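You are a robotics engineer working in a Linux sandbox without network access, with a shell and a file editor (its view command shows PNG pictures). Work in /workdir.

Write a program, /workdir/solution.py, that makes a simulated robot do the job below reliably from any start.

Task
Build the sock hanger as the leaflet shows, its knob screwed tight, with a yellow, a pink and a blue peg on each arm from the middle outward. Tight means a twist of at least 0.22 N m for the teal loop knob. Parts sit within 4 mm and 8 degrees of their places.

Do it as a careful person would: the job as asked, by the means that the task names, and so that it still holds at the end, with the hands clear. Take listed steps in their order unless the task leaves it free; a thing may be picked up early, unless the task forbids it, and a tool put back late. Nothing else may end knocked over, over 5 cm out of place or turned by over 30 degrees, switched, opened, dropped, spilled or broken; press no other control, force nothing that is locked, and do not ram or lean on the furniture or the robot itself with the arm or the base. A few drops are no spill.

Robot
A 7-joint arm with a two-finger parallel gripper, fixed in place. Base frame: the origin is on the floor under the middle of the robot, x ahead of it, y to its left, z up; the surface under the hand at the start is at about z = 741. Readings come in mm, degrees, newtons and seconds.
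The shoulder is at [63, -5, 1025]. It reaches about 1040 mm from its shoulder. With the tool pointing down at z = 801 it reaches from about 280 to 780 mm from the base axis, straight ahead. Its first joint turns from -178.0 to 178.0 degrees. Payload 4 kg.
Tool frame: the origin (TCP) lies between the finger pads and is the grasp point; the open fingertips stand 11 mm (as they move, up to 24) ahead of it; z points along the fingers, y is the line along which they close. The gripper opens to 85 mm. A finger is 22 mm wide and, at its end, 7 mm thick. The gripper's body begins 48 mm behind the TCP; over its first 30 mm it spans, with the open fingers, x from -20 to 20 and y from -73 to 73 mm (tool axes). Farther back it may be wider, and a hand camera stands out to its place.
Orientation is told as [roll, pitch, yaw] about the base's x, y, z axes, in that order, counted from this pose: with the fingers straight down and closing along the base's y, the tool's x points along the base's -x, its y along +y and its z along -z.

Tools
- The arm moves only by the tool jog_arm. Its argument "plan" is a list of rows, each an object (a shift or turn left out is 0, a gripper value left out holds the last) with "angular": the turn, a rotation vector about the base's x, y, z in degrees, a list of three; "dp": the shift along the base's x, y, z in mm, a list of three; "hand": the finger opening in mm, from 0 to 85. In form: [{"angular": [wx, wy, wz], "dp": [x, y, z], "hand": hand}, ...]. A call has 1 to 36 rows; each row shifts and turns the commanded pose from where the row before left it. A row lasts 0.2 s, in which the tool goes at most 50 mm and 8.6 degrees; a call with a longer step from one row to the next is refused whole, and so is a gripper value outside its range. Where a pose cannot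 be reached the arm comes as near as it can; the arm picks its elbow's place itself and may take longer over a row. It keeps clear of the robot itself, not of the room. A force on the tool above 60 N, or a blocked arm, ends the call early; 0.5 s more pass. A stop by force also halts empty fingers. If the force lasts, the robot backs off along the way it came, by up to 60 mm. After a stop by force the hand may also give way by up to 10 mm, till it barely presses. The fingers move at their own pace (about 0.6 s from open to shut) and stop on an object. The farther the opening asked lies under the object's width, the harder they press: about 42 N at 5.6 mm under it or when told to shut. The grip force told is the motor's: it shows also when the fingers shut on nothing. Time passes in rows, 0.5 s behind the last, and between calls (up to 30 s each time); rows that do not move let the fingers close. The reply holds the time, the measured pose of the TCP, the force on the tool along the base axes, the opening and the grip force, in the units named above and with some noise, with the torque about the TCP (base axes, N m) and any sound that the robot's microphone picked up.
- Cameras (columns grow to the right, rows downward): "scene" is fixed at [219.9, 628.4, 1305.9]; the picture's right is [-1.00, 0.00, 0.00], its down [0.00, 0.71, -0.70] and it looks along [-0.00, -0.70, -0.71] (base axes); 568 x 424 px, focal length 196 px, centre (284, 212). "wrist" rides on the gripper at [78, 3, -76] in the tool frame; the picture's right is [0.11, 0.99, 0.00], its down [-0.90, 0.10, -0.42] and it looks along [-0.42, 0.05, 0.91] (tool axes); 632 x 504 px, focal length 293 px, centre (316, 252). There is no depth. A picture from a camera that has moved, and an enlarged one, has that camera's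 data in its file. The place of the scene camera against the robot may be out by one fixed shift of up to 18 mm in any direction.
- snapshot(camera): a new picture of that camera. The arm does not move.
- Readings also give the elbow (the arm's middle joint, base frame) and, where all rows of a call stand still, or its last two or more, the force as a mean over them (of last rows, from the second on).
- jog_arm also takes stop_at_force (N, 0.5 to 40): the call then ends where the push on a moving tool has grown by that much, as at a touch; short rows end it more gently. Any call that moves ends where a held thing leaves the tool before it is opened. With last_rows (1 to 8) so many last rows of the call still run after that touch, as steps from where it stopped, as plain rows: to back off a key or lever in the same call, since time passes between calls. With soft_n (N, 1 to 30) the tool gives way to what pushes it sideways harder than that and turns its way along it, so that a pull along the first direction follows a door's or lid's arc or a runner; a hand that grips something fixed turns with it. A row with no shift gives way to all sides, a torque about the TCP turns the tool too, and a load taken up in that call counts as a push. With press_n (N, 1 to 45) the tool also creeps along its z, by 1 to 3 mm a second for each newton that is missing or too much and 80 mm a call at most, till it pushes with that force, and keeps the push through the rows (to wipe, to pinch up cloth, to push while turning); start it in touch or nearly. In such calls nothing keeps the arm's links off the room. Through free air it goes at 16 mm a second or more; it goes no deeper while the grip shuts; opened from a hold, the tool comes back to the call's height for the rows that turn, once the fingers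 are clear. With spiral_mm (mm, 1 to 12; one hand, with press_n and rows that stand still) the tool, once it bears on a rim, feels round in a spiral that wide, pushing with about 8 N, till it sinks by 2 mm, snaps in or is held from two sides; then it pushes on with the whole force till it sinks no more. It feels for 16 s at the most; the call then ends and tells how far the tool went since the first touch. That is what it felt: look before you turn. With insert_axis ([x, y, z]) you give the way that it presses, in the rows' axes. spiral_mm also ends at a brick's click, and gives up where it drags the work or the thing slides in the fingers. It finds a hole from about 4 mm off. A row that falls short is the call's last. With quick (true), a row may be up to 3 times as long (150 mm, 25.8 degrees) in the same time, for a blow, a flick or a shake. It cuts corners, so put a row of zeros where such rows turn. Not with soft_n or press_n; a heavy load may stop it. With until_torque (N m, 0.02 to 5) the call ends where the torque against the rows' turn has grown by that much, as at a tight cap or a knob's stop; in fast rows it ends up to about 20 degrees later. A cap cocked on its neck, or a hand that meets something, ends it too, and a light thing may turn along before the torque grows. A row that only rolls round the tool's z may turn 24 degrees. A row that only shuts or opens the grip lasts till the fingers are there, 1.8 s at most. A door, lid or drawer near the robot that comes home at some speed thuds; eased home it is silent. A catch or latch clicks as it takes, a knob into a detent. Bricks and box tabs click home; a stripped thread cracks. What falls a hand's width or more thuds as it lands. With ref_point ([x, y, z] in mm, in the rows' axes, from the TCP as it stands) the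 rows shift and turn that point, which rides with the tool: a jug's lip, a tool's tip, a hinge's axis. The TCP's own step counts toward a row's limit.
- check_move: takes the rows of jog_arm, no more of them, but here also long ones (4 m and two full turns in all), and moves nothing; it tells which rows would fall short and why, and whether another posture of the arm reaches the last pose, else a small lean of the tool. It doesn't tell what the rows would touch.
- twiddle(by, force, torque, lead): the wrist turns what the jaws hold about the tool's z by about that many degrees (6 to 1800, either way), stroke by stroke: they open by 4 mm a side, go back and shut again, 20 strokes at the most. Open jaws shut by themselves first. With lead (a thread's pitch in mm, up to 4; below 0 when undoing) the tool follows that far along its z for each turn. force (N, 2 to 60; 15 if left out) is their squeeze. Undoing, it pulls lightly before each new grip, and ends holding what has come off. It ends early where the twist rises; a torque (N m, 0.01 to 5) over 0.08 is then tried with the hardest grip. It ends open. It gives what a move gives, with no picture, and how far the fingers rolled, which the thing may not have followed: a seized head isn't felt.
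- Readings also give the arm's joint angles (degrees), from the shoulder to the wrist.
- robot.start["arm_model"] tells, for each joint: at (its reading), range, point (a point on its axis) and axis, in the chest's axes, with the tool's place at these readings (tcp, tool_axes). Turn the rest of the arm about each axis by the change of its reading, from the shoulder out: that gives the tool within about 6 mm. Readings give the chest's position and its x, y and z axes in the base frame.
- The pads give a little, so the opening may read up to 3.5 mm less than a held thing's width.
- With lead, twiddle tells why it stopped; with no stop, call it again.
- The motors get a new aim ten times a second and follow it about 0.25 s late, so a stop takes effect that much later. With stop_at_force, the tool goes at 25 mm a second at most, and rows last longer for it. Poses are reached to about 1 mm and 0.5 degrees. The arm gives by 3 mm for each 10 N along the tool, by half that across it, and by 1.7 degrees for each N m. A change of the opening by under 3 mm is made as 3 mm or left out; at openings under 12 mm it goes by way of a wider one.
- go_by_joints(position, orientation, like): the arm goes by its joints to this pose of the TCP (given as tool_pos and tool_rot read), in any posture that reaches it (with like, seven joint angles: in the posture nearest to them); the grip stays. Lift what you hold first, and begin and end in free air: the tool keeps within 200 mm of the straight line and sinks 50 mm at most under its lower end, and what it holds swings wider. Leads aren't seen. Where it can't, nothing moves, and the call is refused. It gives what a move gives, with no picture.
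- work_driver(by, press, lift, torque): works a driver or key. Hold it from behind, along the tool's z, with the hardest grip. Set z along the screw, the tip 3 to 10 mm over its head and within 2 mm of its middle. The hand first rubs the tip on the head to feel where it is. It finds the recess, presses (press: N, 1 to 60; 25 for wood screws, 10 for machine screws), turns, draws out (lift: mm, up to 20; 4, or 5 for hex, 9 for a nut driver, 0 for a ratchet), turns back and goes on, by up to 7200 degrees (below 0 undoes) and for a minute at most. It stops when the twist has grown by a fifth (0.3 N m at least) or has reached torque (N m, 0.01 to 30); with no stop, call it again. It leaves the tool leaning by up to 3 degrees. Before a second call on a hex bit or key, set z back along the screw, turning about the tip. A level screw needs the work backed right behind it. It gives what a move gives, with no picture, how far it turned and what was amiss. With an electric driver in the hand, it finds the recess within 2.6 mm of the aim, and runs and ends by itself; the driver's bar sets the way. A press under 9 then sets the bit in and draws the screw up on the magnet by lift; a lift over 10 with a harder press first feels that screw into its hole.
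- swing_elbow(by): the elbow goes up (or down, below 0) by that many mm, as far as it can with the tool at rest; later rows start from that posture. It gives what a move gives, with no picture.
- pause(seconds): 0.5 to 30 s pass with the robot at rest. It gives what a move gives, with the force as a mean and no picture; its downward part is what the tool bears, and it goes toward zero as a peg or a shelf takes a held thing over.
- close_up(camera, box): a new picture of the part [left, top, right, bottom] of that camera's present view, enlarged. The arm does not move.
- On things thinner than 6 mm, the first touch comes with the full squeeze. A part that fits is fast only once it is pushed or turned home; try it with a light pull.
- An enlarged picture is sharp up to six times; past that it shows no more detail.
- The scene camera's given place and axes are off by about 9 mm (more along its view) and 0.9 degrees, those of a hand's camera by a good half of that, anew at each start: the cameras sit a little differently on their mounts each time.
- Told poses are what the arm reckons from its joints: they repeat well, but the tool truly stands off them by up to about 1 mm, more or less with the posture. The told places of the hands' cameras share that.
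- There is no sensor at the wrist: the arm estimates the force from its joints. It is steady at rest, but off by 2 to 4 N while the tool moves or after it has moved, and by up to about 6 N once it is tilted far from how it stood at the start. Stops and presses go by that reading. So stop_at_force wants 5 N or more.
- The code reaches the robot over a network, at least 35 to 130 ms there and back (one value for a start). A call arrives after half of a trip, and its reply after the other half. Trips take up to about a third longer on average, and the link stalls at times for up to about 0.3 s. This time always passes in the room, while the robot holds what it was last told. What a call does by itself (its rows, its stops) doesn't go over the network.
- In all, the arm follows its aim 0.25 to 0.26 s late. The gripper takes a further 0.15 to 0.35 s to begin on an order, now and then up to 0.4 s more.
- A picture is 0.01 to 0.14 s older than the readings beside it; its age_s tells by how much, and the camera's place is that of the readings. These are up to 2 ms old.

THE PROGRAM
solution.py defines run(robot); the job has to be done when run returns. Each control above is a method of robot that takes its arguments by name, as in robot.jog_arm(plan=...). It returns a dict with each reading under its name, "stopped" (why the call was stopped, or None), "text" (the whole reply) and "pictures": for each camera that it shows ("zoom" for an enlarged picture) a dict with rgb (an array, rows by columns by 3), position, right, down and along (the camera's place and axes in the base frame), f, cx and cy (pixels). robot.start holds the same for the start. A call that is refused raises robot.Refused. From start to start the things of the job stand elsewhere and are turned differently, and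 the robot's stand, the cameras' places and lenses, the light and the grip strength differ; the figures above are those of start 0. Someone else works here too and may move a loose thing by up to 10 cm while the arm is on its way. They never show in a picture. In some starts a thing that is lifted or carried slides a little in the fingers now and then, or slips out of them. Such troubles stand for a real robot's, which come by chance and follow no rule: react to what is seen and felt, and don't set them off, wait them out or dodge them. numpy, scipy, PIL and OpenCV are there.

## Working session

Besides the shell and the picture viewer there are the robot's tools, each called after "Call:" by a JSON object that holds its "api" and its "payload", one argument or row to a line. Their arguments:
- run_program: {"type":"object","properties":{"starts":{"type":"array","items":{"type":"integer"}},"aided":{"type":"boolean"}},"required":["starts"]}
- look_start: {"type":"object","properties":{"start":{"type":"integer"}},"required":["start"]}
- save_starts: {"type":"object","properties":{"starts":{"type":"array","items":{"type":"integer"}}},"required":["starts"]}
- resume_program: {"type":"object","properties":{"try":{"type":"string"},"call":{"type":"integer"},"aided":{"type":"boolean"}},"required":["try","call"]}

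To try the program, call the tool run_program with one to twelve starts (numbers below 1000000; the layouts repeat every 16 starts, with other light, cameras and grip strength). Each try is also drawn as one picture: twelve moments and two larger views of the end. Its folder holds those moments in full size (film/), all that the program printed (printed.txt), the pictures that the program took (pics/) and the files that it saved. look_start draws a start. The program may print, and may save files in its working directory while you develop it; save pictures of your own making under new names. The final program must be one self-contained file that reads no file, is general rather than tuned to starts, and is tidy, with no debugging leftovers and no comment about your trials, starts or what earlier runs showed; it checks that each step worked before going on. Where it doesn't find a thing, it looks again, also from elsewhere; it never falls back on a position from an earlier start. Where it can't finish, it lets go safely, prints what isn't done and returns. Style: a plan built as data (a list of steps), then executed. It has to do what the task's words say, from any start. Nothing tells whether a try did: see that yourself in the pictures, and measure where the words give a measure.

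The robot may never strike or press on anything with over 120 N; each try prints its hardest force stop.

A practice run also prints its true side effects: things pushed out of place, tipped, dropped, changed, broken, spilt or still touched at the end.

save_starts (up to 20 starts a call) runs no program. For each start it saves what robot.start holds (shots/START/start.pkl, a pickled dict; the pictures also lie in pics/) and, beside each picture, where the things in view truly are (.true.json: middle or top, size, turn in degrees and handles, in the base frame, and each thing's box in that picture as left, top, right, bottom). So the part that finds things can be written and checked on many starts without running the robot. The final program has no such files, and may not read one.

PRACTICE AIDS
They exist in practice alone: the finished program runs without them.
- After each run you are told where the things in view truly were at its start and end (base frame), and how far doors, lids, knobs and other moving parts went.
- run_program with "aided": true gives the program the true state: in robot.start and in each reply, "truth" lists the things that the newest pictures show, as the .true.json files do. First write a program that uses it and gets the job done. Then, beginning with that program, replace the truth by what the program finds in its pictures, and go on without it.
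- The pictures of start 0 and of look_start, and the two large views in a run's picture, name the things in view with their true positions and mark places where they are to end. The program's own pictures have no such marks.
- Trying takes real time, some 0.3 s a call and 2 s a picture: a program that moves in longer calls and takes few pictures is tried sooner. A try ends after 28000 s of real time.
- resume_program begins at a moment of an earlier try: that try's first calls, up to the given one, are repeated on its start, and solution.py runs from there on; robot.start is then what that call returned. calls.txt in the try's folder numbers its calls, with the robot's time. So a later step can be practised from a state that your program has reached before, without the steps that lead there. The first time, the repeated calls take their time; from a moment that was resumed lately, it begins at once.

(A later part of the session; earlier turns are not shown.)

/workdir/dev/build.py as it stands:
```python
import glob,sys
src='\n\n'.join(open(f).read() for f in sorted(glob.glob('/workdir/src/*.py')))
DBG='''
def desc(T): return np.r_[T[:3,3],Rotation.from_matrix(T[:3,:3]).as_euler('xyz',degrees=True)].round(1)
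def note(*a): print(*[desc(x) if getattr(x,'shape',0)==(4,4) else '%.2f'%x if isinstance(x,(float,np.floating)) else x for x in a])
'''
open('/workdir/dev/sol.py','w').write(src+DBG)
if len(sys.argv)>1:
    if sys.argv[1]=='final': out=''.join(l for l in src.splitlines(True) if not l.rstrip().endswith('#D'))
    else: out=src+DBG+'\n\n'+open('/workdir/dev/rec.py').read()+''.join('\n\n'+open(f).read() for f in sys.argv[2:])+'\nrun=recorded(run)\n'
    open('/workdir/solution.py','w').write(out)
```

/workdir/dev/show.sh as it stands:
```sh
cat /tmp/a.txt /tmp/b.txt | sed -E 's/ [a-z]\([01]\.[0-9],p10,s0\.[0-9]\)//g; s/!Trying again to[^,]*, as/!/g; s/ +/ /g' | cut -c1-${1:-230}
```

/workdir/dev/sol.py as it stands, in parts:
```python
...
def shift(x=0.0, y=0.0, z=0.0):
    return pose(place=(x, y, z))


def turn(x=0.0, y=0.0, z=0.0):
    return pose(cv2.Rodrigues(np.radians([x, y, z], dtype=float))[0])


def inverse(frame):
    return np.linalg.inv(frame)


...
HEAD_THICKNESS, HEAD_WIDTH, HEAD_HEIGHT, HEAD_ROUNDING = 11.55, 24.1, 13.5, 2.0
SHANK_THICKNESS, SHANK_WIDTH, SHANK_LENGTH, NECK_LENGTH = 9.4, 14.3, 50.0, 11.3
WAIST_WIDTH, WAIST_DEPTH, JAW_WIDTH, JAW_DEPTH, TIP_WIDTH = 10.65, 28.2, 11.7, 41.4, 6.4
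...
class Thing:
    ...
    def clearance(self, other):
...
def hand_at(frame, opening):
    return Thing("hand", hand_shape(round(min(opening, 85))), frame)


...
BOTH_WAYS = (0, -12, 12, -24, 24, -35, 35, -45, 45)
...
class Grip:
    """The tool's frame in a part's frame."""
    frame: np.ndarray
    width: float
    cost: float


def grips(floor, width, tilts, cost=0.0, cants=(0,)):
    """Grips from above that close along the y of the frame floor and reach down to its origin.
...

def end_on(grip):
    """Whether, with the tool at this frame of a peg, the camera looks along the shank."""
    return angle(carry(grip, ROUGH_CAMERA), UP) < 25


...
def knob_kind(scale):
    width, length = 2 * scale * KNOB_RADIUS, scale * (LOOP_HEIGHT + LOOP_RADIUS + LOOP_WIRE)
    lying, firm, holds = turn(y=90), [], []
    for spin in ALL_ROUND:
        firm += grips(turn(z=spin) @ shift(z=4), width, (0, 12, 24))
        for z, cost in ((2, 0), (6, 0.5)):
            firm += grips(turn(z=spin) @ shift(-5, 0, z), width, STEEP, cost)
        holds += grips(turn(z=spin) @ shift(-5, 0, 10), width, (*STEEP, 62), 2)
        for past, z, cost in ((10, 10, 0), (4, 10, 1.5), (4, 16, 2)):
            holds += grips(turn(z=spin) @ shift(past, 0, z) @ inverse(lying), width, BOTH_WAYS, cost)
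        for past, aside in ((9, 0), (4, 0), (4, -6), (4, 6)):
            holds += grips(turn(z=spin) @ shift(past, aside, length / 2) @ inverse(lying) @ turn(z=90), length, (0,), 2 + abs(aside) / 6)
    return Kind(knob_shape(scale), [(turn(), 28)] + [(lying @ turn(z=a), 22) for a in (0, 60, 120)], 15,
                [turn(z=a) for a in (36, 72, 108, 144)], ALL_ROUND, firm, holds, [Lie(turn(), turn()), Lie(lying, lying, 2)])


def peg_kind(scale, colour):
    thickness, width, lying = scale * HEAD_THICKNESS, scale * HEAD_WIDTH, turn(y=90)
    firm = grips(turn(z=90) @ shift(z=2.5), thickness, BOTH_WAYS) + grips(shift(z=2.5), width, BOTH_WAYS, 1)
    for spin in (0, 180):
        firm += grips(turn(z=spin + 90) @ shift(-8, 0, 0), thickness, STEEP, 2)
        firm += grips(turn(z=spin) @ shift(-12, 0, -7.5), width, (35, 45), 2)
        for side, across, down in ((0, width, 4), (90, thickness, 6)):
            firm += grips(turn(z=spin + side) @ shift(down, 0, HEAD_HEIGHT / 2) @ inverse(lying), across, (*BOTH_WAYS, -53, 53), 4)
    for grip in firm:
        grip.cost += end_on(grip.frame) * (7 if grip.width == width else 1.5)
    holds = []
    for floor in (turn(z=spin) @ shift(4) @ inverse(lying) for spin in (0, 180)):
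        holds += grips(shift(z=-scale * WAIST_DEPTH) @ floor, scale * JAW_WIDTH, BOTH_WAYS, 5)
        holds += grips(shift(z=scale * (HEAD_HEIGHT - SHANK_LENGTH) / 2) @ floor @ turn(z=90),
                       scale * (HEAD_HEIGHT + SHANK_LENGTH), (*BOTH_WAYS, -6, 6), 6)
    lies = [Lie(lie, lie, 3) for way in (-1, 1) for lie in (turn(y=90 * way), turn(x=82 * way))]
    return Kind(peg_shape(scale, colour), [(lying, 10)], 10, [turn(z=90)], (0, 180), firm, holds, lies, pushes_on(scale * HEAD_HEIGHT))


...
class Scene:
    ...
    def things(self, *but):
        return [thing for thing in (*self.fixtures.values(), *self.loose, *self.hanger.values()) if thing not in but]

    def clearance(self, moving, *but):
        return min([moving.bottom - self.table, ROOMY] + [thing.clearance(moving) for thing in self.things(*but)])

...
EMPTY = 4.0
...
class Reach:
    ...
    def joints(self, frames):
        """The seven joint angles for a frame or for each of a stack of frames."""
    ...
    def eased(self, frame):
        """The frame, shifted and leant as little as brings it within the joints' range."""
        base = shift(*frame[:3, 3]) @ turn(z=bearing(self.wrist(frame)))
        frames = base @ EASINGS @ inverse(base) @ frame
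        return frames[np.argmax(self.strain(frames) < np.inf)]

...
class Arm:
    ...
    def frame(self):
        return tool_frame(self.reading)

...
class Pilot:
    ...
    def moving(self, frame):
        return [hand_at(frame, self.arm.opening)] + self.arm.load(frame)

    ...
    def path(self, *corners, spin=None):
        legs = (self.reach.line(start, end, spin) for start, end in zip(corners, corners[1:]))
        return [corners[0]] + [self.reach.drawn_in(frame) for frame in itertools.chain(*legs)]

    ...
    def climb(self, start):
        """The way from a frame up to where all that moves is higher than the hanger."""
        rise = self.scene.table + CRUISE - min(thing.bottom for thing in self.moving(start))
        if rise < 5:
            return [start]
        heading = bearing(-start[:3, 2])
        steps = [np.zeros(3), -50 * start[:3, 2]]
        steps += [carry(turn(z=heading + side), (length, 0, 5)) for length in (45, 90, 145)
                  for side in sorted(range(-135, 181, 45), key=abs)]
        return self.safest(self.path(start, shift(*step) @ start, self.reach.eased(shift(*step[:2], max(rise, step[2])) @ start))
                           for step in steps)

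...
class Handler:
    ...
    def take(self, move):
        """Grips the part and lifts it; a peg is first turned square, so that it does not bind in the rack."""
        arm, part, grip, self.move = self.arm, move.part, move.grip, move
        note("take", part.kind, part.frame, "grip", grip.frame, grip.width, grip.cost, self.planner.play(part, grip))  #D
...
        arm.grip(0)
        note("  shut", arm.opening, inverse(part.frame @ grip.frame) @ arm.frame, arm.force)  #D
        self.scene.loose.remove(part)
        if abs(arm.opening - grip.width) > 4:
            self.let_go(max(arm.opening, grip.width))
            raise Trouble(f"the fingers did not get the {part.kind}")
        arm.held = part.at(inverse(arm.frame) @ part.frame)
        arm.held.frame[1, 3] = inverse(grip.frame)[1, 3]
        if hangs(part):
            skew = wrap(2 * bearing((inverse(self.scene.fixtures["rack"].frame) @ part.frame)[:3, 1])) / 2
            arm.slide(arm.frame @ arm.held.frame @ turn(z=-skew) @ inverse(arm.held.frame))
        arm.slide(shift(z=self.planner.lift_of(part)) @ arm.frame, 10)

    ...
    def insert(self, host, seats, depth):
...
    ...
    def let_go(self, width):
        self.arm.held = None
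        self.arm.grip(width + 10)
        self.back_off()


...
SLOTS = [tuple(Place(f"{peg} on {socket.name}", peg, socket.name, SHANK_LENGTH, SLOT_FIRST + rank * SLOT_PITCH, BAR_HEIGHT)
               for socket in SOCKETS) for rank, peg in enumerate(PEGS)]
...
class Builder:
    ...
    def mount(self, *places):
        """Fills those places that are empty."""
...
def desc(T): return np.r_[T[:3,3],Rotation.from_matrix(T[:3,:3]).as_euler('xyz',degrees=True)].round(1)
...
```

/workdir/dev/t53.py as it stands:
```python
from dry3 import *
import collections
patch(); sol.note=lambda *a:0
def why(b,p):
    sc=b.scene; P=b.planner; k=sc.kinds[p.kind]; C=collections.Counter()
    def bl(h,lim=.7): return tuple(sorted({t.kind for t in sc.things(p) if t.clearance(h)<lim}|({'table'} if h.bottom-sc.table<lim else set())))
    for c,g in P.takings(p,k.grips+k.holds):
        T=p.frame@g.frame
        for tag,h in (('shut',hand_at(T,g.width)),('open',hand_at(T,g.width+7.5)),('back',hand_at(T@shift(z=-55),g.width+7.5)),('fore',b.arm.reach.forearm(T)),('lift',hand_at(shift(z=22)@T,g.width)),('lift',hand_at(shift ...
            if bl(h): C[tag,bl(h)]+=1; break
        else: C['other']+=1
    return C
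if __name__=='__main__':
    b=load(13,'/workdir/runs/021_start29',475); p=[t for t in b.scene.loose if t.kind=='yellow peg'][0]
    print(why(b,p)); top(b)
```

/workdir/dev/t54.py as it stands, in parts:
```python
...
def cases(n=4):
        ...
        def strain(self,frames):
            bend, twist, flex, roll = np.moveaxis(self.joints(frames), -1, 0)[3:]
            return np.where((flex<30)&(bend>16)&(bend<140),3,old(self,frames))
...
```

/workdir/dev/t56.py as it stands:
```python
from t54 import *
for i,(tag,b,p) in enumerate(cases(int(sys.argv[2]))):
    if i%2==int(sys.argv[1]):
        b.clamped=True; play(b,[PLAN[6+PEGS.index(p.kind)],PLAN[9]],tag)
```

```bash
cd /workdir && cat > dev/t57.py <<'E'
from t54 import *
tag,b,p=next(cases()); b.clamped=True
try: b.mount(*SLOTS[0])
except Trouble as e:
    import traceback; print(''.join(traceback.format_exc().splitlines(True)[-12:]))
T=b.arm.frame; print(desc(T),b.arm.reach.strain(T),b.arm.reach.joints(T))
for z in range(-44,200,22):
    F=shift(z=z)@T; print(z,desc(b.arm.reach.eased(F)),[(t.kind,round(float(t.clearance(h)),1)) for h in b.pilot.moving(F) for t in b.scene.things() if t.clearance(h)<12])
top(b,[hand_at(T,b.arm.opening)])
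E
python3 dev/t57.py
```

```text
    ~~~~~~~~~^^
  File "/workdir/dev/sol.py", line 1381, in rise
    self.go(self.climb(self.arm.frame))
            ~~~~~~~~~~^^^^^^^^^^^^^^^^
  File "/workdir/dev/sol.py", line 1364, in climb
    return self.safest(self.path(start, shift(*step) @ start, self.reach.eased(shift(*step[:2], max(rise, step[2])) @ start))
           ~~~~~~~~~~~^^^^^^^^^^^^^^^^^^^^^^^^^^^^^^^^^^^^^^^^^^^^^^^^^^^^^^^^^^^^^^^^^^^^^^^^^^^^^^^^^^^^^^^^^^^^^^^^^^^^^^^
                       for step in steps)
                       ^^^^^^^^^^^^^^^^^^
  File "/workdir/dev/sol.py", line 1352, in safest
    raise Trouble("there is no clear way for the hand")
sol.Trouble: there is no clear way for the hand

[607.06 197.07 814.43 179.5   -2.66 -80.1 ] 0.0 [  21.14   50.1     0.     72.86    2.95   58.09 -102.84]
-44 [607.06 197.07 770.43 179.5   -2.66 -80.1 ] [('pink peg', 4.8), ('stand', 11.5), ('yellow peg', 11.1)]
-22 [607.06 197.07 792.43 179.5   -2.66 -80.1 ] [('arm', 6.8), ('yellow peg', 9.2)]
0 [607.06 197.07 814.43 179.5   -2.66 -80.1 ] [('arm', 6.9), ('yellow peg', 6.9)]
22 [607.06 197.07 836.43 179.5   -2.66 -80.1 ] [('arm', -1.2), ('arm', 6.8), ('yellow peg', 7.9)]
44 [607.06 197.07 858.43 179.5   -2.66 -80.1 ] [('arm', 2.0), ('arm', 7.7), ('yellow peg', 8.9)]
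66 [607.06 197.07 880.43 179.5   -2.66 -80.1 ] [('arm', 6.7)]
88 [607.06 197.07 902.43 179.5   -2.66 -80.1 ] []
110 [607.06 197.07 924.43 179.5   -2.66 -80.1 ] []
132 [607.06 197.07 946.43 179.5   -2.66 -80.1 ] []
154 [607.06 197.07 968.43 179.5   -2.66 -80.1 ] []
176 [607.06 197.07 990.43 179.5   -2.66 -80.1 ] []
198 [ 607.06  197.07 1012.43  179.5    -2.66  -80.1 ] []
```

View /tmp/m.png

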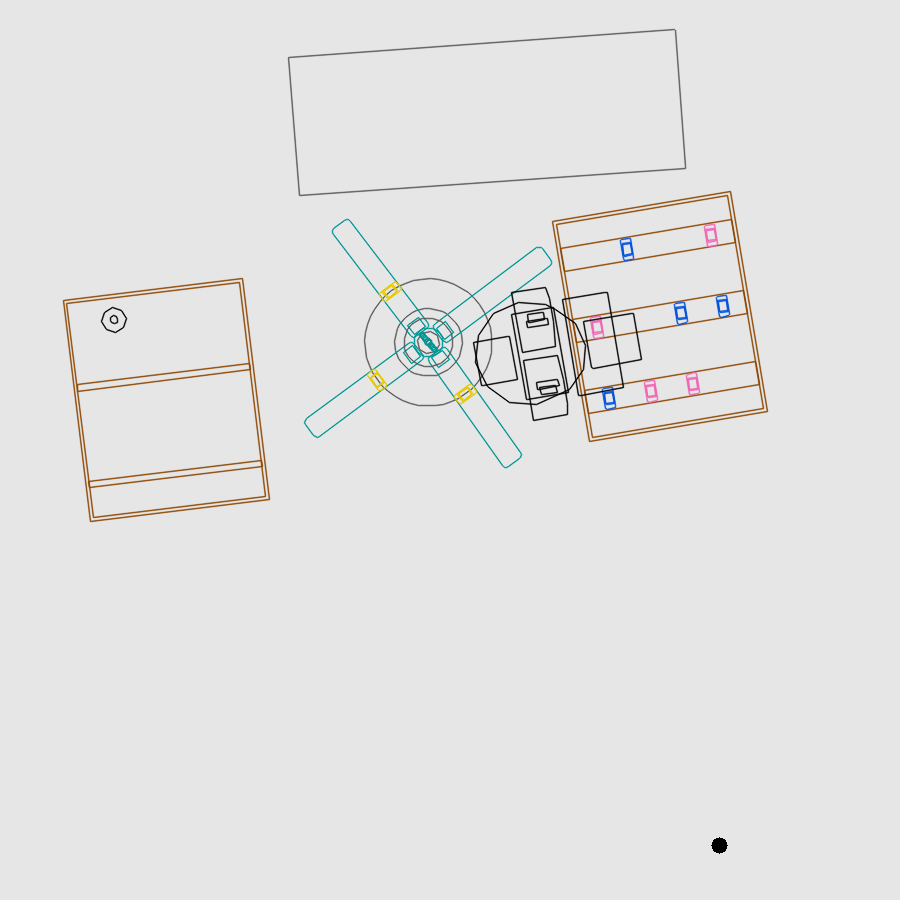

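```bash
cd /workdir && python3 - <<'E'
import sys; sys.path.insert(0,'dev'); from ed import *
sub(50,"for length in (45, 90, 145)","for length in (45, 90, 145, 18)")
sub(15,'''    """The tool's frame in a part's frame."""
    frame: np.ndarray
    width: float
    cost: float
''','''    """The tool's frame in a part's frame; a part met at a skew turns as the fingers close."""
    frame: np.ndarray
    width: float
    cost: float
    skew: bool = False
''')
sub(15,'''def end_on(grip):''','''def skew_grips(floor, width, skews, cost):
    """Grips that are turned by the skews about the floor's z."""
    return [Grip(grip.frame, grip.width, grip.cost, True) for skew in skews for way in (-skew, skew)
            for grip in grips(floor @ turn(z=way), width + 0.55 * skew, (0, -24, 24, -45, 45), cost + skew / 20)]


def end_on(grip):''')
sub(15,'''        holds += grips(shift(z=-scale * WAIST_DEPTH) @ floor, scale * JAW_WIDTH, BOTH_WAYS, 5)
        holds += grips(shift(z=scale * (HEAD_HEIGHT - SHANK_LENGTH) / 2) @ floor @ turn(z=90),
                       scale * (HEAD_HEIGHT + SHANK_LENGTH), (*BOTH_WAYS, -6, 6), 6)
''','''        waist = shift(z=-scale * WAIST_DEPTH) @ floor, scale * JAW_WIDTH
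        ends = shift(z=scale * (HEAD_HEIGHT - SHANK_LENGTH) / 2) @ floor @ turn(z=90), scale * (HEAD_HEIGHT + SHANK_LENGTH)
        holds += grips(*waist, BOTH_WAYS, 5) + grips(*ends, (*BOTH_WAYS, -6, 6), 6)
        holds += skew_grips(*waist, (15, 30, 45), 8) + skew_grips(*ends, (12,), 9)
''')
sub(15,'''        for past, aside in (''','''        holds += skew_grips(turn(z=spin) @ shift(10, 0, 10) @ inverse(lying), width, (20,), 6)
        for past, aside in (''')
sub(70,"if abs(arm.opening - grip.width) > 4:\n            self.let_go(max","if not (EMPTY if grip.skew else grip.width - 4) < arm.opening < grip.width + 4:\n            self.let_go(max")
E
python3 dev/build.py; sed -i 's/PLAN\[9\]\],tag)/PLAN[9]],tag) if len(sys.argv)<4 or tag in sys.argv else 0/' dev/t56.py
(timeout 570 python3 dev/t56.py 0 2 real 1/1 9/1 13/1 > /tmp/a.txt & timeout 570 python3 dev/t56.py 1 2 0/0 6/0 3/0 > /tmp/b.txt; wait; sh dev/show.sh 170)
```

```text
real ok 45s short 0 CARRY[ 0 0 -40] y(6.0,p10,s0.0) DOWN[544 538 765 53 90 0] y(4.6,p5,s0.1) DOWN[581 -17 815 0 0 100] CARRY[ 0 0 40]
1/1 ok 66s short 0 CARRY[ 88 -19 -20] p(9.9,p10,s0.0) DOWN[523 324 753 -27 90 0] p(4.3,p10,s0.0) DOWN[ 508 -182 816 0 0 79] CARRY[-89 -13 20]
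9/1 FAIL the pink peg is out of the hand's reach 151s short 0 ! the pink peg is out of the hand's reach. ! the pink peg is out of the hand's reach. ! the pink peg is out 
13/1 FAIL the yellow peg is out of the hand's reach 229s short 0 ! the yellow peg is out of the hand's reach. ! the yellow peg is out of the hand's reach. ! the yellow pe
0/0 ok 10s short 0 y(9.6,p10,s0.0) DOWN[637 49 746 -77 90 0] y(4.1,p10,s0.0)
3/0 FAIL there is no clear way for the hand 152s short 0 CARRY[ 0 0 20] y(9.5,p5,s0.0) ! there is no clear way for the hand. y(9.5,p5,s0.0) ! there is no clear way for th
6/0 FAIL the yellow peg is out of the hand's reach 132s short 0 ! the yellow peg is out of the hand's reach. ! the yellow peg is out of the hand's reach. ! the yellow peg
```

```bash
cd /workdir && ls && wc -l src/* && cat src/65_planner.py
```

```text
dev
pics
runs
shots
solution.py
src
start0
    83 src/00_head.py
   316 src/10_shapes.py
   155 src/15_kinds.py
   240 src/20_vision.py
   115 src/25_search.py
   164 src/30_scene.py
   236 src/40_arm.py
   128 src/50_pilot.py
   183 src/60_scout.py
   181 src/65_planner.py
   221 src/70_handler.py
   298 src/80_builder.py
  2320 total
# ---------------------------------------------------------------- choosing grips

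BACK = 55.0


@dataclass(eq=False)
class Goal:
    """The frame in which a part is to be let go, and the one in which it will come to rest."""
    frame: np.ndarray
    settled: np.ndarray = None
    cost: float = 0.0


@dataclass(eq=False)
class Move:
    part: Thing
    grip: Grip
    goal: Goal = None
    cost: float = 0.0


class Planner:
    """Chooses grips that are in reach and clear of the surroundings at both ends of a move."""

    def __init__(self, reach, scene):
        self.reach, self.scene = reach, scene

    def lift_of(self, part):
        return self.scene.scale * SHANK_LENGTH + 8 if hangs(part) else 44

    def free_way(self, tool, opening, *but):
        return (all(self.scene.clearance(hand_at(tool @ shift(z=-back), opening), *but) > 0.7 for back in (0, 25, BACK))
                and self.scene.clearance(self.reach.forearm(tool)) > 5)

    def play(self, part, grip):
        """The widest gap beside each finger with which the hand gets to that grip, or 0."""
        scene, tool = self.scene, part.frame @ grip.frame
        lifts = [shift(z=share * self.lift_of(part)) for share in (0, 0.5, 1)]
        if (any(scene.clearance(hand_at(lift @ tool, grip.width), part) < 0.7 for lift in lifts)
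                or any(scene.clearance(part.at(lift @ part.frame), part, *scene.fixtures.values()) < -1.5 for lift in lifts[1:])
                or part.clearance(hand_at(tool, grip.width + 14)) < 1):
            return 0
        return next((play for play in (10, 7, 5, 3.5, 2.5) if self.free_way(tool, grip.width + 3 * play, part)), 0)

    def drop(self, move):
        """How far over its goal the part must be let go for the fingers to stay clear."""
        def free(drop):
            return self.free_way(shift(z=drop) @ move.goal.frame @ move.grip.frame, move.grip.width + 12, move.part)

        return next(filter(free, (1, 2.5, 5, 8, 11))) if free(11) else np.inf

    def effort(self, tools):
        """The strain on the arm at each of a stack of frames; infinite where the wrist would meet the table."""
        strain = np.maximum(self.reach.strain(tools), self.reach.strain(shift(z=60) @ tools))
        body = np.vstack([solid.points for solid in hand_shape(0).extras])
        lowest = tools[:, 2, 3] + (tools[:, 2, :3] @ body.T).min(1)
        return np.where((tools[:, 2, 2] < 0.1) & (lowest > self.scene.table), strain, np.inf)

    def takings(self, part, grips):
        """Costs and grips with which the hand reaches the part from above."""
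        tools = part.frame @ np.array([grip.frame for grip in grips])
        return [(grip.cost + effort, grip) for grip, tool, effort in zip(grips, tools, self.effort(tools))
                if tool[2, 2] < -0.4 and effort < np.inf]

    def can_take(self, part):
        kind = self.scene.kinds[part.kind]
        return any(self.play(part, grip) for _, grip in self.takings(part, kind.grips + kind.holds))

    def puttings(self, part, grip, goals, cost=0.0):
        """Costs and moves that bring the part, so gripped, to goals within reach."""
        costs = cost + self.effort(np.reshape([goal.frame for goal in goals], (-1, 4, 4)) @ grip.frame)
        moves = (Move(part, grip, goal, goal.cost + cost) for goal, cost in zip(goals, costs) if cost < np.inf)
        return [(move.cost, move) for move in moves]

    def choose(self, parts, goals, holds=(), onward=lambda goal: 0):
        """The easiest move of one of the parts to one of the goals, counting what comes after it, or None."""
        @functools.cache
        def squeeze(part, grip):
            play = self.play(part, grip)
            return (10 - play) / 6 if play else np.inf

        options = [option for part in parts for cost, grip in self.takings(part, [*self.scene.kinds[part.kind].grips, *holds])
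                   for option in self.puttings(part, grip, goals, cost)]
        return cheapest(options, lambda move: squeeze(move.part, move.grip), lambda move: onward(move.goal),
                        lambda move: self.drop(move) / 10)

    def redirect(self, move, goals):
        """The move with the same grip to the easiest of the goals, or None."""
        return cheapest(self.puttings(move.part, move.grip, goals), lambda other: self.drop(other) / 10)

    def flat_spots(self):
        """Points on the tray's floor, and the handiest ones on the table between the fixtures."""
        scene, spots = self.scene, []
        taken = np.vstack([carry(thing.frame, thing.shape.wire)[::3, :2] for thing in scene.things()])
        grid = np.array(list(itertools.product(*map(np.arange, taken.min(0), taken.max(0), (20, 20)))))
        room = np.minimum(cdist(grid, taken).min(1), 30 + scene.inland(grid))
        stretch = np.abs(np.linalg.norm(grid - self.reach.shoulder[:2], axis=1) - 550)
        for number in np.argsort(stretch / 4 - room):
            if room[number] > 55 and all(np.linalg.norm(grid[number] - spot[:2]) > 70 for spot in spots):
                spots.append(np.r_[grid[number], scene.table])
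        bays = ((WALL_NEAR + WALL_FAR) / 2, (WALL_FAR + MAT_LENGTH / 2) / 2)
        return spots[:5] + list(carry(scene.fixtures["tray"].frame, [(x, y, 0) for x in bays for y in (-60, 0, 60)]))

    def resting_places(self, part):
        """Goals on the tray and on the table where the part has room to lie."""
        def laid(lie, bridging):
            shape = Shape("teal", part.shape.solids[:1]) if bridging else part.shape
            return shift(*-carry(lie, shape.middle)[:2], 0.5 - carry(lie, shape.points)[:, 2].min()) @ lie

        def fits(frame):
            return tray.clearance(part.at(frame)) > 0.3 and scene.clearance(part.at(shift(z=8) @ frame), part, tray) > 8

        scene, kind, tray, goals = self.scene, self.scene.kinds[part.kind], self.scene.fixtures["tray"], []
        flats = [shift(*spot) @ turn(z=bearing(tray.frame[:3, 0]) + yaw) for spot in self.flat_spots() for yaw in range(0, 360, 30)]
        bridges = [tray.frame @ shift(*scene.scale * np.array([(WALL_NEAR + WALL_FAR) / 2, y, WALL_HEIGHT]))
                   @ turn(z=way + skew) @ shift(-7) for y in (-60, -20, 20, 60) for way in (0, 180) for skew in (0, -20, 20)]
        for lie in kind.lies:
            spin = min((turn(z=spin) for spin in kind.spins), key=lambda spin: round(angle((lie.released @ spin)[2, :3], part.frame[2, :3]) / 9))
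            released, settled = (laid(way @ spin, lie.bridging) for way in (lie.released, lie.settled))
            goals += [Goal(base @ released, base @ settled, lie.cost) for base in (bridges if lie.bridging else flats)
                      if fits(base @ released) and (not lie.bridging or fits(base @ settled))]
        return goals

    def stops(self, part):
        """All goals at which the part can be left: its resting places, and for a peg the rack's vacant hooks."""
        scene, rack = self.scene, self.scene.fixtures["rack"]
        return self.resting_places(part) + [Goal(hook @ turn(z=spin), hook) for hook in scene.hooks(rack) for spin in (0, 180)
                                            if part.kind in PEGS and scene.clearance(part.at(hook), part, rack) > 3]

    def without(self, *parts):
        """A planner for the scene as it will be once these loose parts are gone."""
        scene = copy.copy(self.scene)
        scene.loose, scene.hanger = [part for part in scene.loose if part not in parts], dict(scene.hanger)
        return Planner(self.reach, scene)

    def stopover(self, part, goals, later=None):
        """The first move of the shortest chain that brings the part to one of the goals, or None.

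        The moves after the first are made in the scene of the planner later.
        """
        @functools.cache
        def onward(stop, stops_left):
            if stops_left:
                better = [other for other in stops if other.cost < max(stop.cost, 4)]
                move = later.choose([part.at(stop.settled)], better, holds, lambda other: onward(other, stops_left - 1))
            else:
                move = later.choose([part.at(stop.settled)], goals)
            return np.inf if move is None else 0 if stops_left else move.cost / 2

        later, holds = (later or self).without(part), self.scene.kinds[part.kind].holds
        stops = self.stops(part)
        moves = (self.choose([part], stops, holds, functools.partial(onward, stops_left=count)) for count in range(3))
        return next(filter(None, moves), None)

    def carrying(self, handle, site):
        """The grip on that part of the hanger by which it can be carried to the site, or None."""
        def room(share):
            frame = shift(*share * (site - here)[:3, 3]) @ here @ turn(z=share * turn_between(here, site)[2])
            return min(other.clearance(thing) for thing in scene.hanger_at(frame) for other in others)

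        scene, here = self.scene, self.scene.stand.frame
        others = scene.things(*scene.hanger.values(), *scene.on_foot())
        if min(map(room, np.linspace(0.2, 1, 5))) < min(8, room(0) - 0.5):
            return None
        options = [(cost + self.reach.strain(site @ inverse(here) @ handle.frame @ grip.frame), grip)
                   for cost, grip in self.takings(handle, scene.kinds[handle.kind].grips) if grip.frame[2, 2] < -0.9]
        return cheapest(options, lambda grip: 0 if self.free_way(handle.frame @ grip.frame, 85, handle) else np.inf)

    def sidestep(self, handle, parts, goals):
        """A site near by for the hanger, with which one of the parts can be brought to its goal, or None."""
        scene, here = self.scene, self.scene.stand.frame
        for offset, yaw in itertools.product([np.zeros(3), *circle(45, 0, 8), *circle(90, 0, 12)], (0, -20, 20, -40, 40)):
            site = shift(*offset) @ here @ turn(z=yaw)
            if scene.inland(site[:3, 3]) > 45 and self.carrying(handle, site):
                way, later = site @ inverse(here), self.without(*scene.on_foot())
                later.scene.hanger = dict(zip(scene.hanger, scene.hanger_at(site)))
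                aims = [Goal(way @ goal.frame) for goal in goals]
                freed = filter(later.can_take, (part.at(way @ part.frame) if part in scene.on_foot() else part for part in parts))
                if any(later.choose([part], aims) or later.stopover(part, aims) for part in freed):
                    return site
        return None
```

```bash
cd /workdir && cat src/70_handler.py
```

```text
# ---------------------------------------------------------------- taking and putting

FIRM = 15.0


class Handler:
    """Picks parts up and puts them down."""

    def __init__(self, scout):
        self.scout, self.pilot, self.arm, self.scene = scout, scout.pilot, scout.arm, scout.scene
        self.planner = Planner(self.arm.reach, self.scene)
        self.move = None

    def reach_for(self, part, grip, slack, play=10):
        """Brings the open fingers round a part, after a last look at it."""
        arm, scene = self.arm, self.scene
        near = arm.reach.drawn_in(part.frame @ grip.frame @ shift(z=-BACK))
        self.pilot.rise()
        arm.grip(grip.width + 2 * play)
        self.pilot.hover(near)
        if self.scout.check_hanger(glance=True):
            raise Trouble("the stand has been moved")
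        self.pilot.travel(near)
        views = [arm.look(part.points, 20)]
        seen = scene.locate(part, views, slack, circle(5, 0, 6))
        note("  seen", inverse(part.frame) @ seen.frame, seen.quality)  #D
        if seen.quality < 0.5 or scene.righted(seen, views, part) is not seen:
            if part in scene.loose:
                scene.loose.remove(part)
            raise Trouble(f"the {part.kind} does not lie as expected")
        part.frame = seen.frame
        tool = part.frame @ grip.frame
        arm.slide(tool @ shift(z=-32))
        if not all(arm.creep(tool @ shift(z=-left)) for left in (18, 4, 0)) and gap(arm.frame, tool)[0] > 3:
            self.back_off()
            raise Trouble(f"the fingers met something on their way to the {part.kind}")

    def take(self, move):
        """Grips the part and lifts it; a peg is first turned square, so that it does not bind in the rack."""
        arm, part, grip, self.move = self.arm, move.part, move.grip, move
        note("take", part.kind, part.frame, "grip", grip.frame, grip.width, grip.cost, self.planner.play(part, grip))  #D
        self.reach_for(part, grip, HANGING if hangs(part) else (5, 5, 0.7, 2.5, 2.5, 5), self.planner.play(part, grip))
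        arm.grip(0)
        note("  shut", arm.opening, inverse(part.frame @ grip.frame) @ arm.frame, arm.force)  #D
        self.scene.loose.remove(part)
        if not (EMPTY if grip.skew else grip.width - 4) < arm.opening < grip.width + 4:
            self.let_go(max(arm.opening, grip.width))
            raise Trouble(f"the fingers did not get the {part.kind}")
        arm.held = part.at(inverse(arm.frame) @ part.frame)
        arm.held.frame[1, 3] = inverse(grip.frame)[1, 3]
        if hangs(part):
            skew = wrap(2 * bearing((inverse(self.scene.fixtures["rack"].frame) @ part.frame)[:3, 1])) / 2
            arm.slide(arm.frame @ arm.held.frame @ turn(z=-skew) @ inverse(arm.held.frame))
        arm.slide(shift(z=self.planner.lift_of(part)) @ arm.frame, 10)

    def view_held(self, points=np.zeros((0, 3))):
        """Measures how the part sits in the fingers, in a picture that also shows the points."""
        def slipped(tilt=0, sag=0, spin=0):
            guess = held.at(shift(z=-sag) @ pads @ turn(y=tilt) @ inverse(pads) @ held.frame @ turn(z=spin))
            return fit(guess, [view], (3, 0.7, 0.7, 1.5, 0.1 if blind else 6, 0.5), 3, self.scene.things(), view.tool)

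        arm = self.arm
        view = arm.look(np.vstack([arm.load(arm.frame)[0].points, points]))
        held = view.blockers.pop()
        blind = held.kind in PEGS and end_on(inverse(arm.held.frame))
        pads = view.tool @ shift(z=fingertip(arm.opening) - 7)
        searches = [(0.85, 0.05, [0], [0], range(0, 180, 15) if held.kind == "knob" else [0]),
                    (0.85, 0.1, [0], [2, 4, 6, 9], [0]),
                    (0.75, 0.2, [0] if blind else [-7, 7, -15, 15], [0, 3, 7], [0]),
                    (0.45, 0.2, range(-90, 91, 10), [0], [0])]
        seen = slipped()
        for enough, lead, *ways in searches:
            if seen.quality < enough:
                other = best(itertools.starmap(slipped, itertools.product(*ways)))
                seen = other if other.quality > seen.quality + lead else seen
        note("  held", inverse(held.frame) @ seen.frame, seen.quality, arm.opening, "blind" * bool(blind))  #D
        arm.held = held.at(inverse(view.tool) @ (seen if seen.quality > 0.4 else held).frame, seen.quality)
        view.blockers += arm.load(view.tool)
        return view

    def line_up(self, host, seat):
        """Measures the held part and its host in one picture; false if that shows the host to be gone."""
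        scene, view = self.scene, self.view_held(carry(host.frame @ seat, circle(40, 0)))
        if self.arm.held.quality <= 0.4:
            raise Trouble(f"the {self.arm.held.kind} sits askew in the fingers")
        if host.kind == "rack":
            return True
        seen = scene.fit_hanger(host.frame, [view]) if host is scene.stand else scene.refit(host, [view], (3, 3, 0.4, 0.2, 0.2, 2))
        note("  host", inverse(host.frame) @ seen.frame, seen.quality)  #D
        if seen.quality > 0.6 and host is scene.stand:
            scene.move_hanger(seen.frame)
        elif seen.quality > 0.6:
            host.frame = seen.frame
        return seen.quality > 0.35 or view.shows(carry(host.frame @ seat, circle(20, 0))).mean() < 0.15

    def aim(self, goals):
        """The easiest way on to one of the goals, with the part as it now sits in the fingers."""
        grip = Grip(inverse(self.arm.held.frame), self.move.grip.width, 0)
        move = self.planner.redirect(Move(self.move.part, grip), goals) or self.planner.redirect(self.move, goals)
        if not move:
            raise Trouble(f"the {self.arm.held.kind} cannot be set down with this grip")
        return move

    def enter(self, rim, radius):
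        """Lowers the part by 6 mm from where it meets the rim, feeling round if it is held up."""
        arm = self.arm
        if not arm.creep(shift(z=1) @ rim):
            return False
        for step, sunk in ((4.5, 3.5), (2.5, 6)):
            arm.slide(shift(z=-step) @ arm.frame, 2)
            for share in (0.6, 1):
                if (arm.frame - rim)[2, 3] + sunk > 1.6:
                    note("  stir", sunk, (arm.frame - rim)[:3, 3], arm.force)  #D
                    arm.stir(share * radius)
            note("  entered", sunk, (arm.frame - rim)[:3, 3], arm.force)  #D
            if (arm.frame - rim)[2, 3] + sunk > 2.5:
                return False
        return True

    def insert(self, host, seats, depth):
        """Lowers the held part by depth into the handiest of the host's seats and lets go; gives it as it sits."""
        def seat():
            planned = inverse(host.frame) @ move.goal.frame @ move.grip.frame @ arm.held.frame
            return min(seats, key=lambda seat: gap(seat, planned)[1])

        def tool(height):
            return shift(z=height) @ host.frame @ seat() @ inverse(arm.held.frame)

        def sunk():
            free = arm.force
            arm.creep(shift(z=(tool(drop) - arm.frame)[2, 3]) @ arm.frame, FIRM if snug else 7)
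            if not snug:
                self.view_held()
            elif not arm.press(tool(-5)[2, 3], free):
                return False
            off = inverse(host.frame @ seat()) @ arm.frame @ arm.held.frame
            note("  down", drop, off, arm.force - free)  #D
            return np.hypot(*off[:2, 3]) < 4 and angle(off[:3, 2], UP) < 10 and off[2, 3] < max(drop + 3.5, depth - 12)

        arm, snug = self.arm, self.arm.held.kind in PEGS
        for radius, wary in ((2, True), (3, True), (4, False), (4, False)):
            moved = True
            while moved:
                move = self.aim([Goal(host.frame @ seat) for seat in seats])
                drop = self.planner.drop(move)
                self.pilot.hover(tool(depth + 16))
                moved = self.scout.check_hanger(glance=host.kind == "rack")
            self.pilot.travel(tool(depth + 16))
            if (all((self.line_up(host, seat()) or not wary) and arm.creep(tool(depth + height)) for height in (7, 3))
                    and self.enter(tool(depth), radius) and sunk()):
                part = move.part.at(host.frame @ seat())
                self.let_go(move.grip.width)
                return part
            arm.slide(shift(z=(tool(depth + 16) - arm.frame)[2, 3]) @ arm.frame, 10)
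        raise Trouble(f"the {arm.held.kind} does not go in")

    def push_home(self, part, home):
        """Presses a part that stands proud down with the shut fingers."""
        def blocked(push):
            return 0 if all(self.planner.free_way(frame @ push.frame, 0, part) for frame in (part.frame, home)) else np.inf

        arm = self.arm
        push = cheapest(self.planner.takings(part.at(home), self.scene.kinds[part.kind].pushes), blocked)
        if not push:
            raise Trouble(f"the hand has no room over the {part.kind}")
        proud = (part.frame - home)[2, 3]
        tool = shift(z=proud) @ home @ push.frame
        note("push home", part.kind, proud)  #D
        self.pilot.rise()
        arm.grip(0)
        self.pilot.hover(shift(z=20) @ tool)
        if not self.scout.check_hanger():
            self.pilot.travel(shift(z=20) @ tool)
            free = arm.force
            arm.creep(shift(z=min(3 - proud, 0)) @ tool, FIRM)
            arm.press(tool[2, 3] - proud - 2.5, free)
            arm.slide(shift(z=20) @ tool, 15)
            part.frame = home

    def set_down(self, goals):
        """Leaves the held part at the handiest of the resting places."""
        arm, scene, move = self.arm, self.scene, self.aim(goals)
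        part, rack = move.part.at(move.goal.settled), scene.fixtures["rack"]
        note("set down", move.goal.frame)  #D
        if hangs(part):
            self.insert(rack, [inverse(rack.frame) @ move.goal.frame], scene.scale * SHANK_LENGTH)
        else:
            self.pilot.travel(shift(z=25) @ move.goal.frame @ move.grip.frame)
            self.view_held()
            arm.creep(shift(z=part.at(move.goal.frame).bottom - arm.load(arm.frame)[0].bottom + self.planner.drop(move)) @ arm.frame)
            self.let_go(move.grip.width)
        scene.loose.append(part)

    def unload(self):
        """Lays down what the fingers still hold."""
        if self.arm.held:
            self.set_down(self.planner.stops(self.move.part))

    def carry_hanger(self, handle, site):
        """Lifts the hanger a little by one of its parts and sets it down at the site."""
        arm, scene, grip = self.arm, self.scene, self.planner.carrying(handle, site)
        if not grip:
            raise Trouble("the hanger cannot be carried")
        note("carry hanger", inverse(scene.stand.frame) @ site)  #D
        self.reach_for(handle, grip, STANDING)
        arm.grip(0)
        start = arm.frame
        if abs(arm.opening - grip.width) < 4:
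            arm.slide(shift(z=15) @ start, 3)
            arm.slide(site @ inverse(scene.stand.frame) @ arm.frame, 8)
            arm.creep(shift(z=(start - arm.frame)[2, 3] - 2) @ arm.frame)
            scene.move_hanger(site)
        self.let_go(grip.width)

    def back_off(self):
        self.arm.slide(self.arm.reach.drawn_in(self.arm.frame @ shift(z=-BACK)), 15)

    def let_go(self, width):
        self.arm.held = None
        self.arm.grip(width + 10)
        self.back_off()
```

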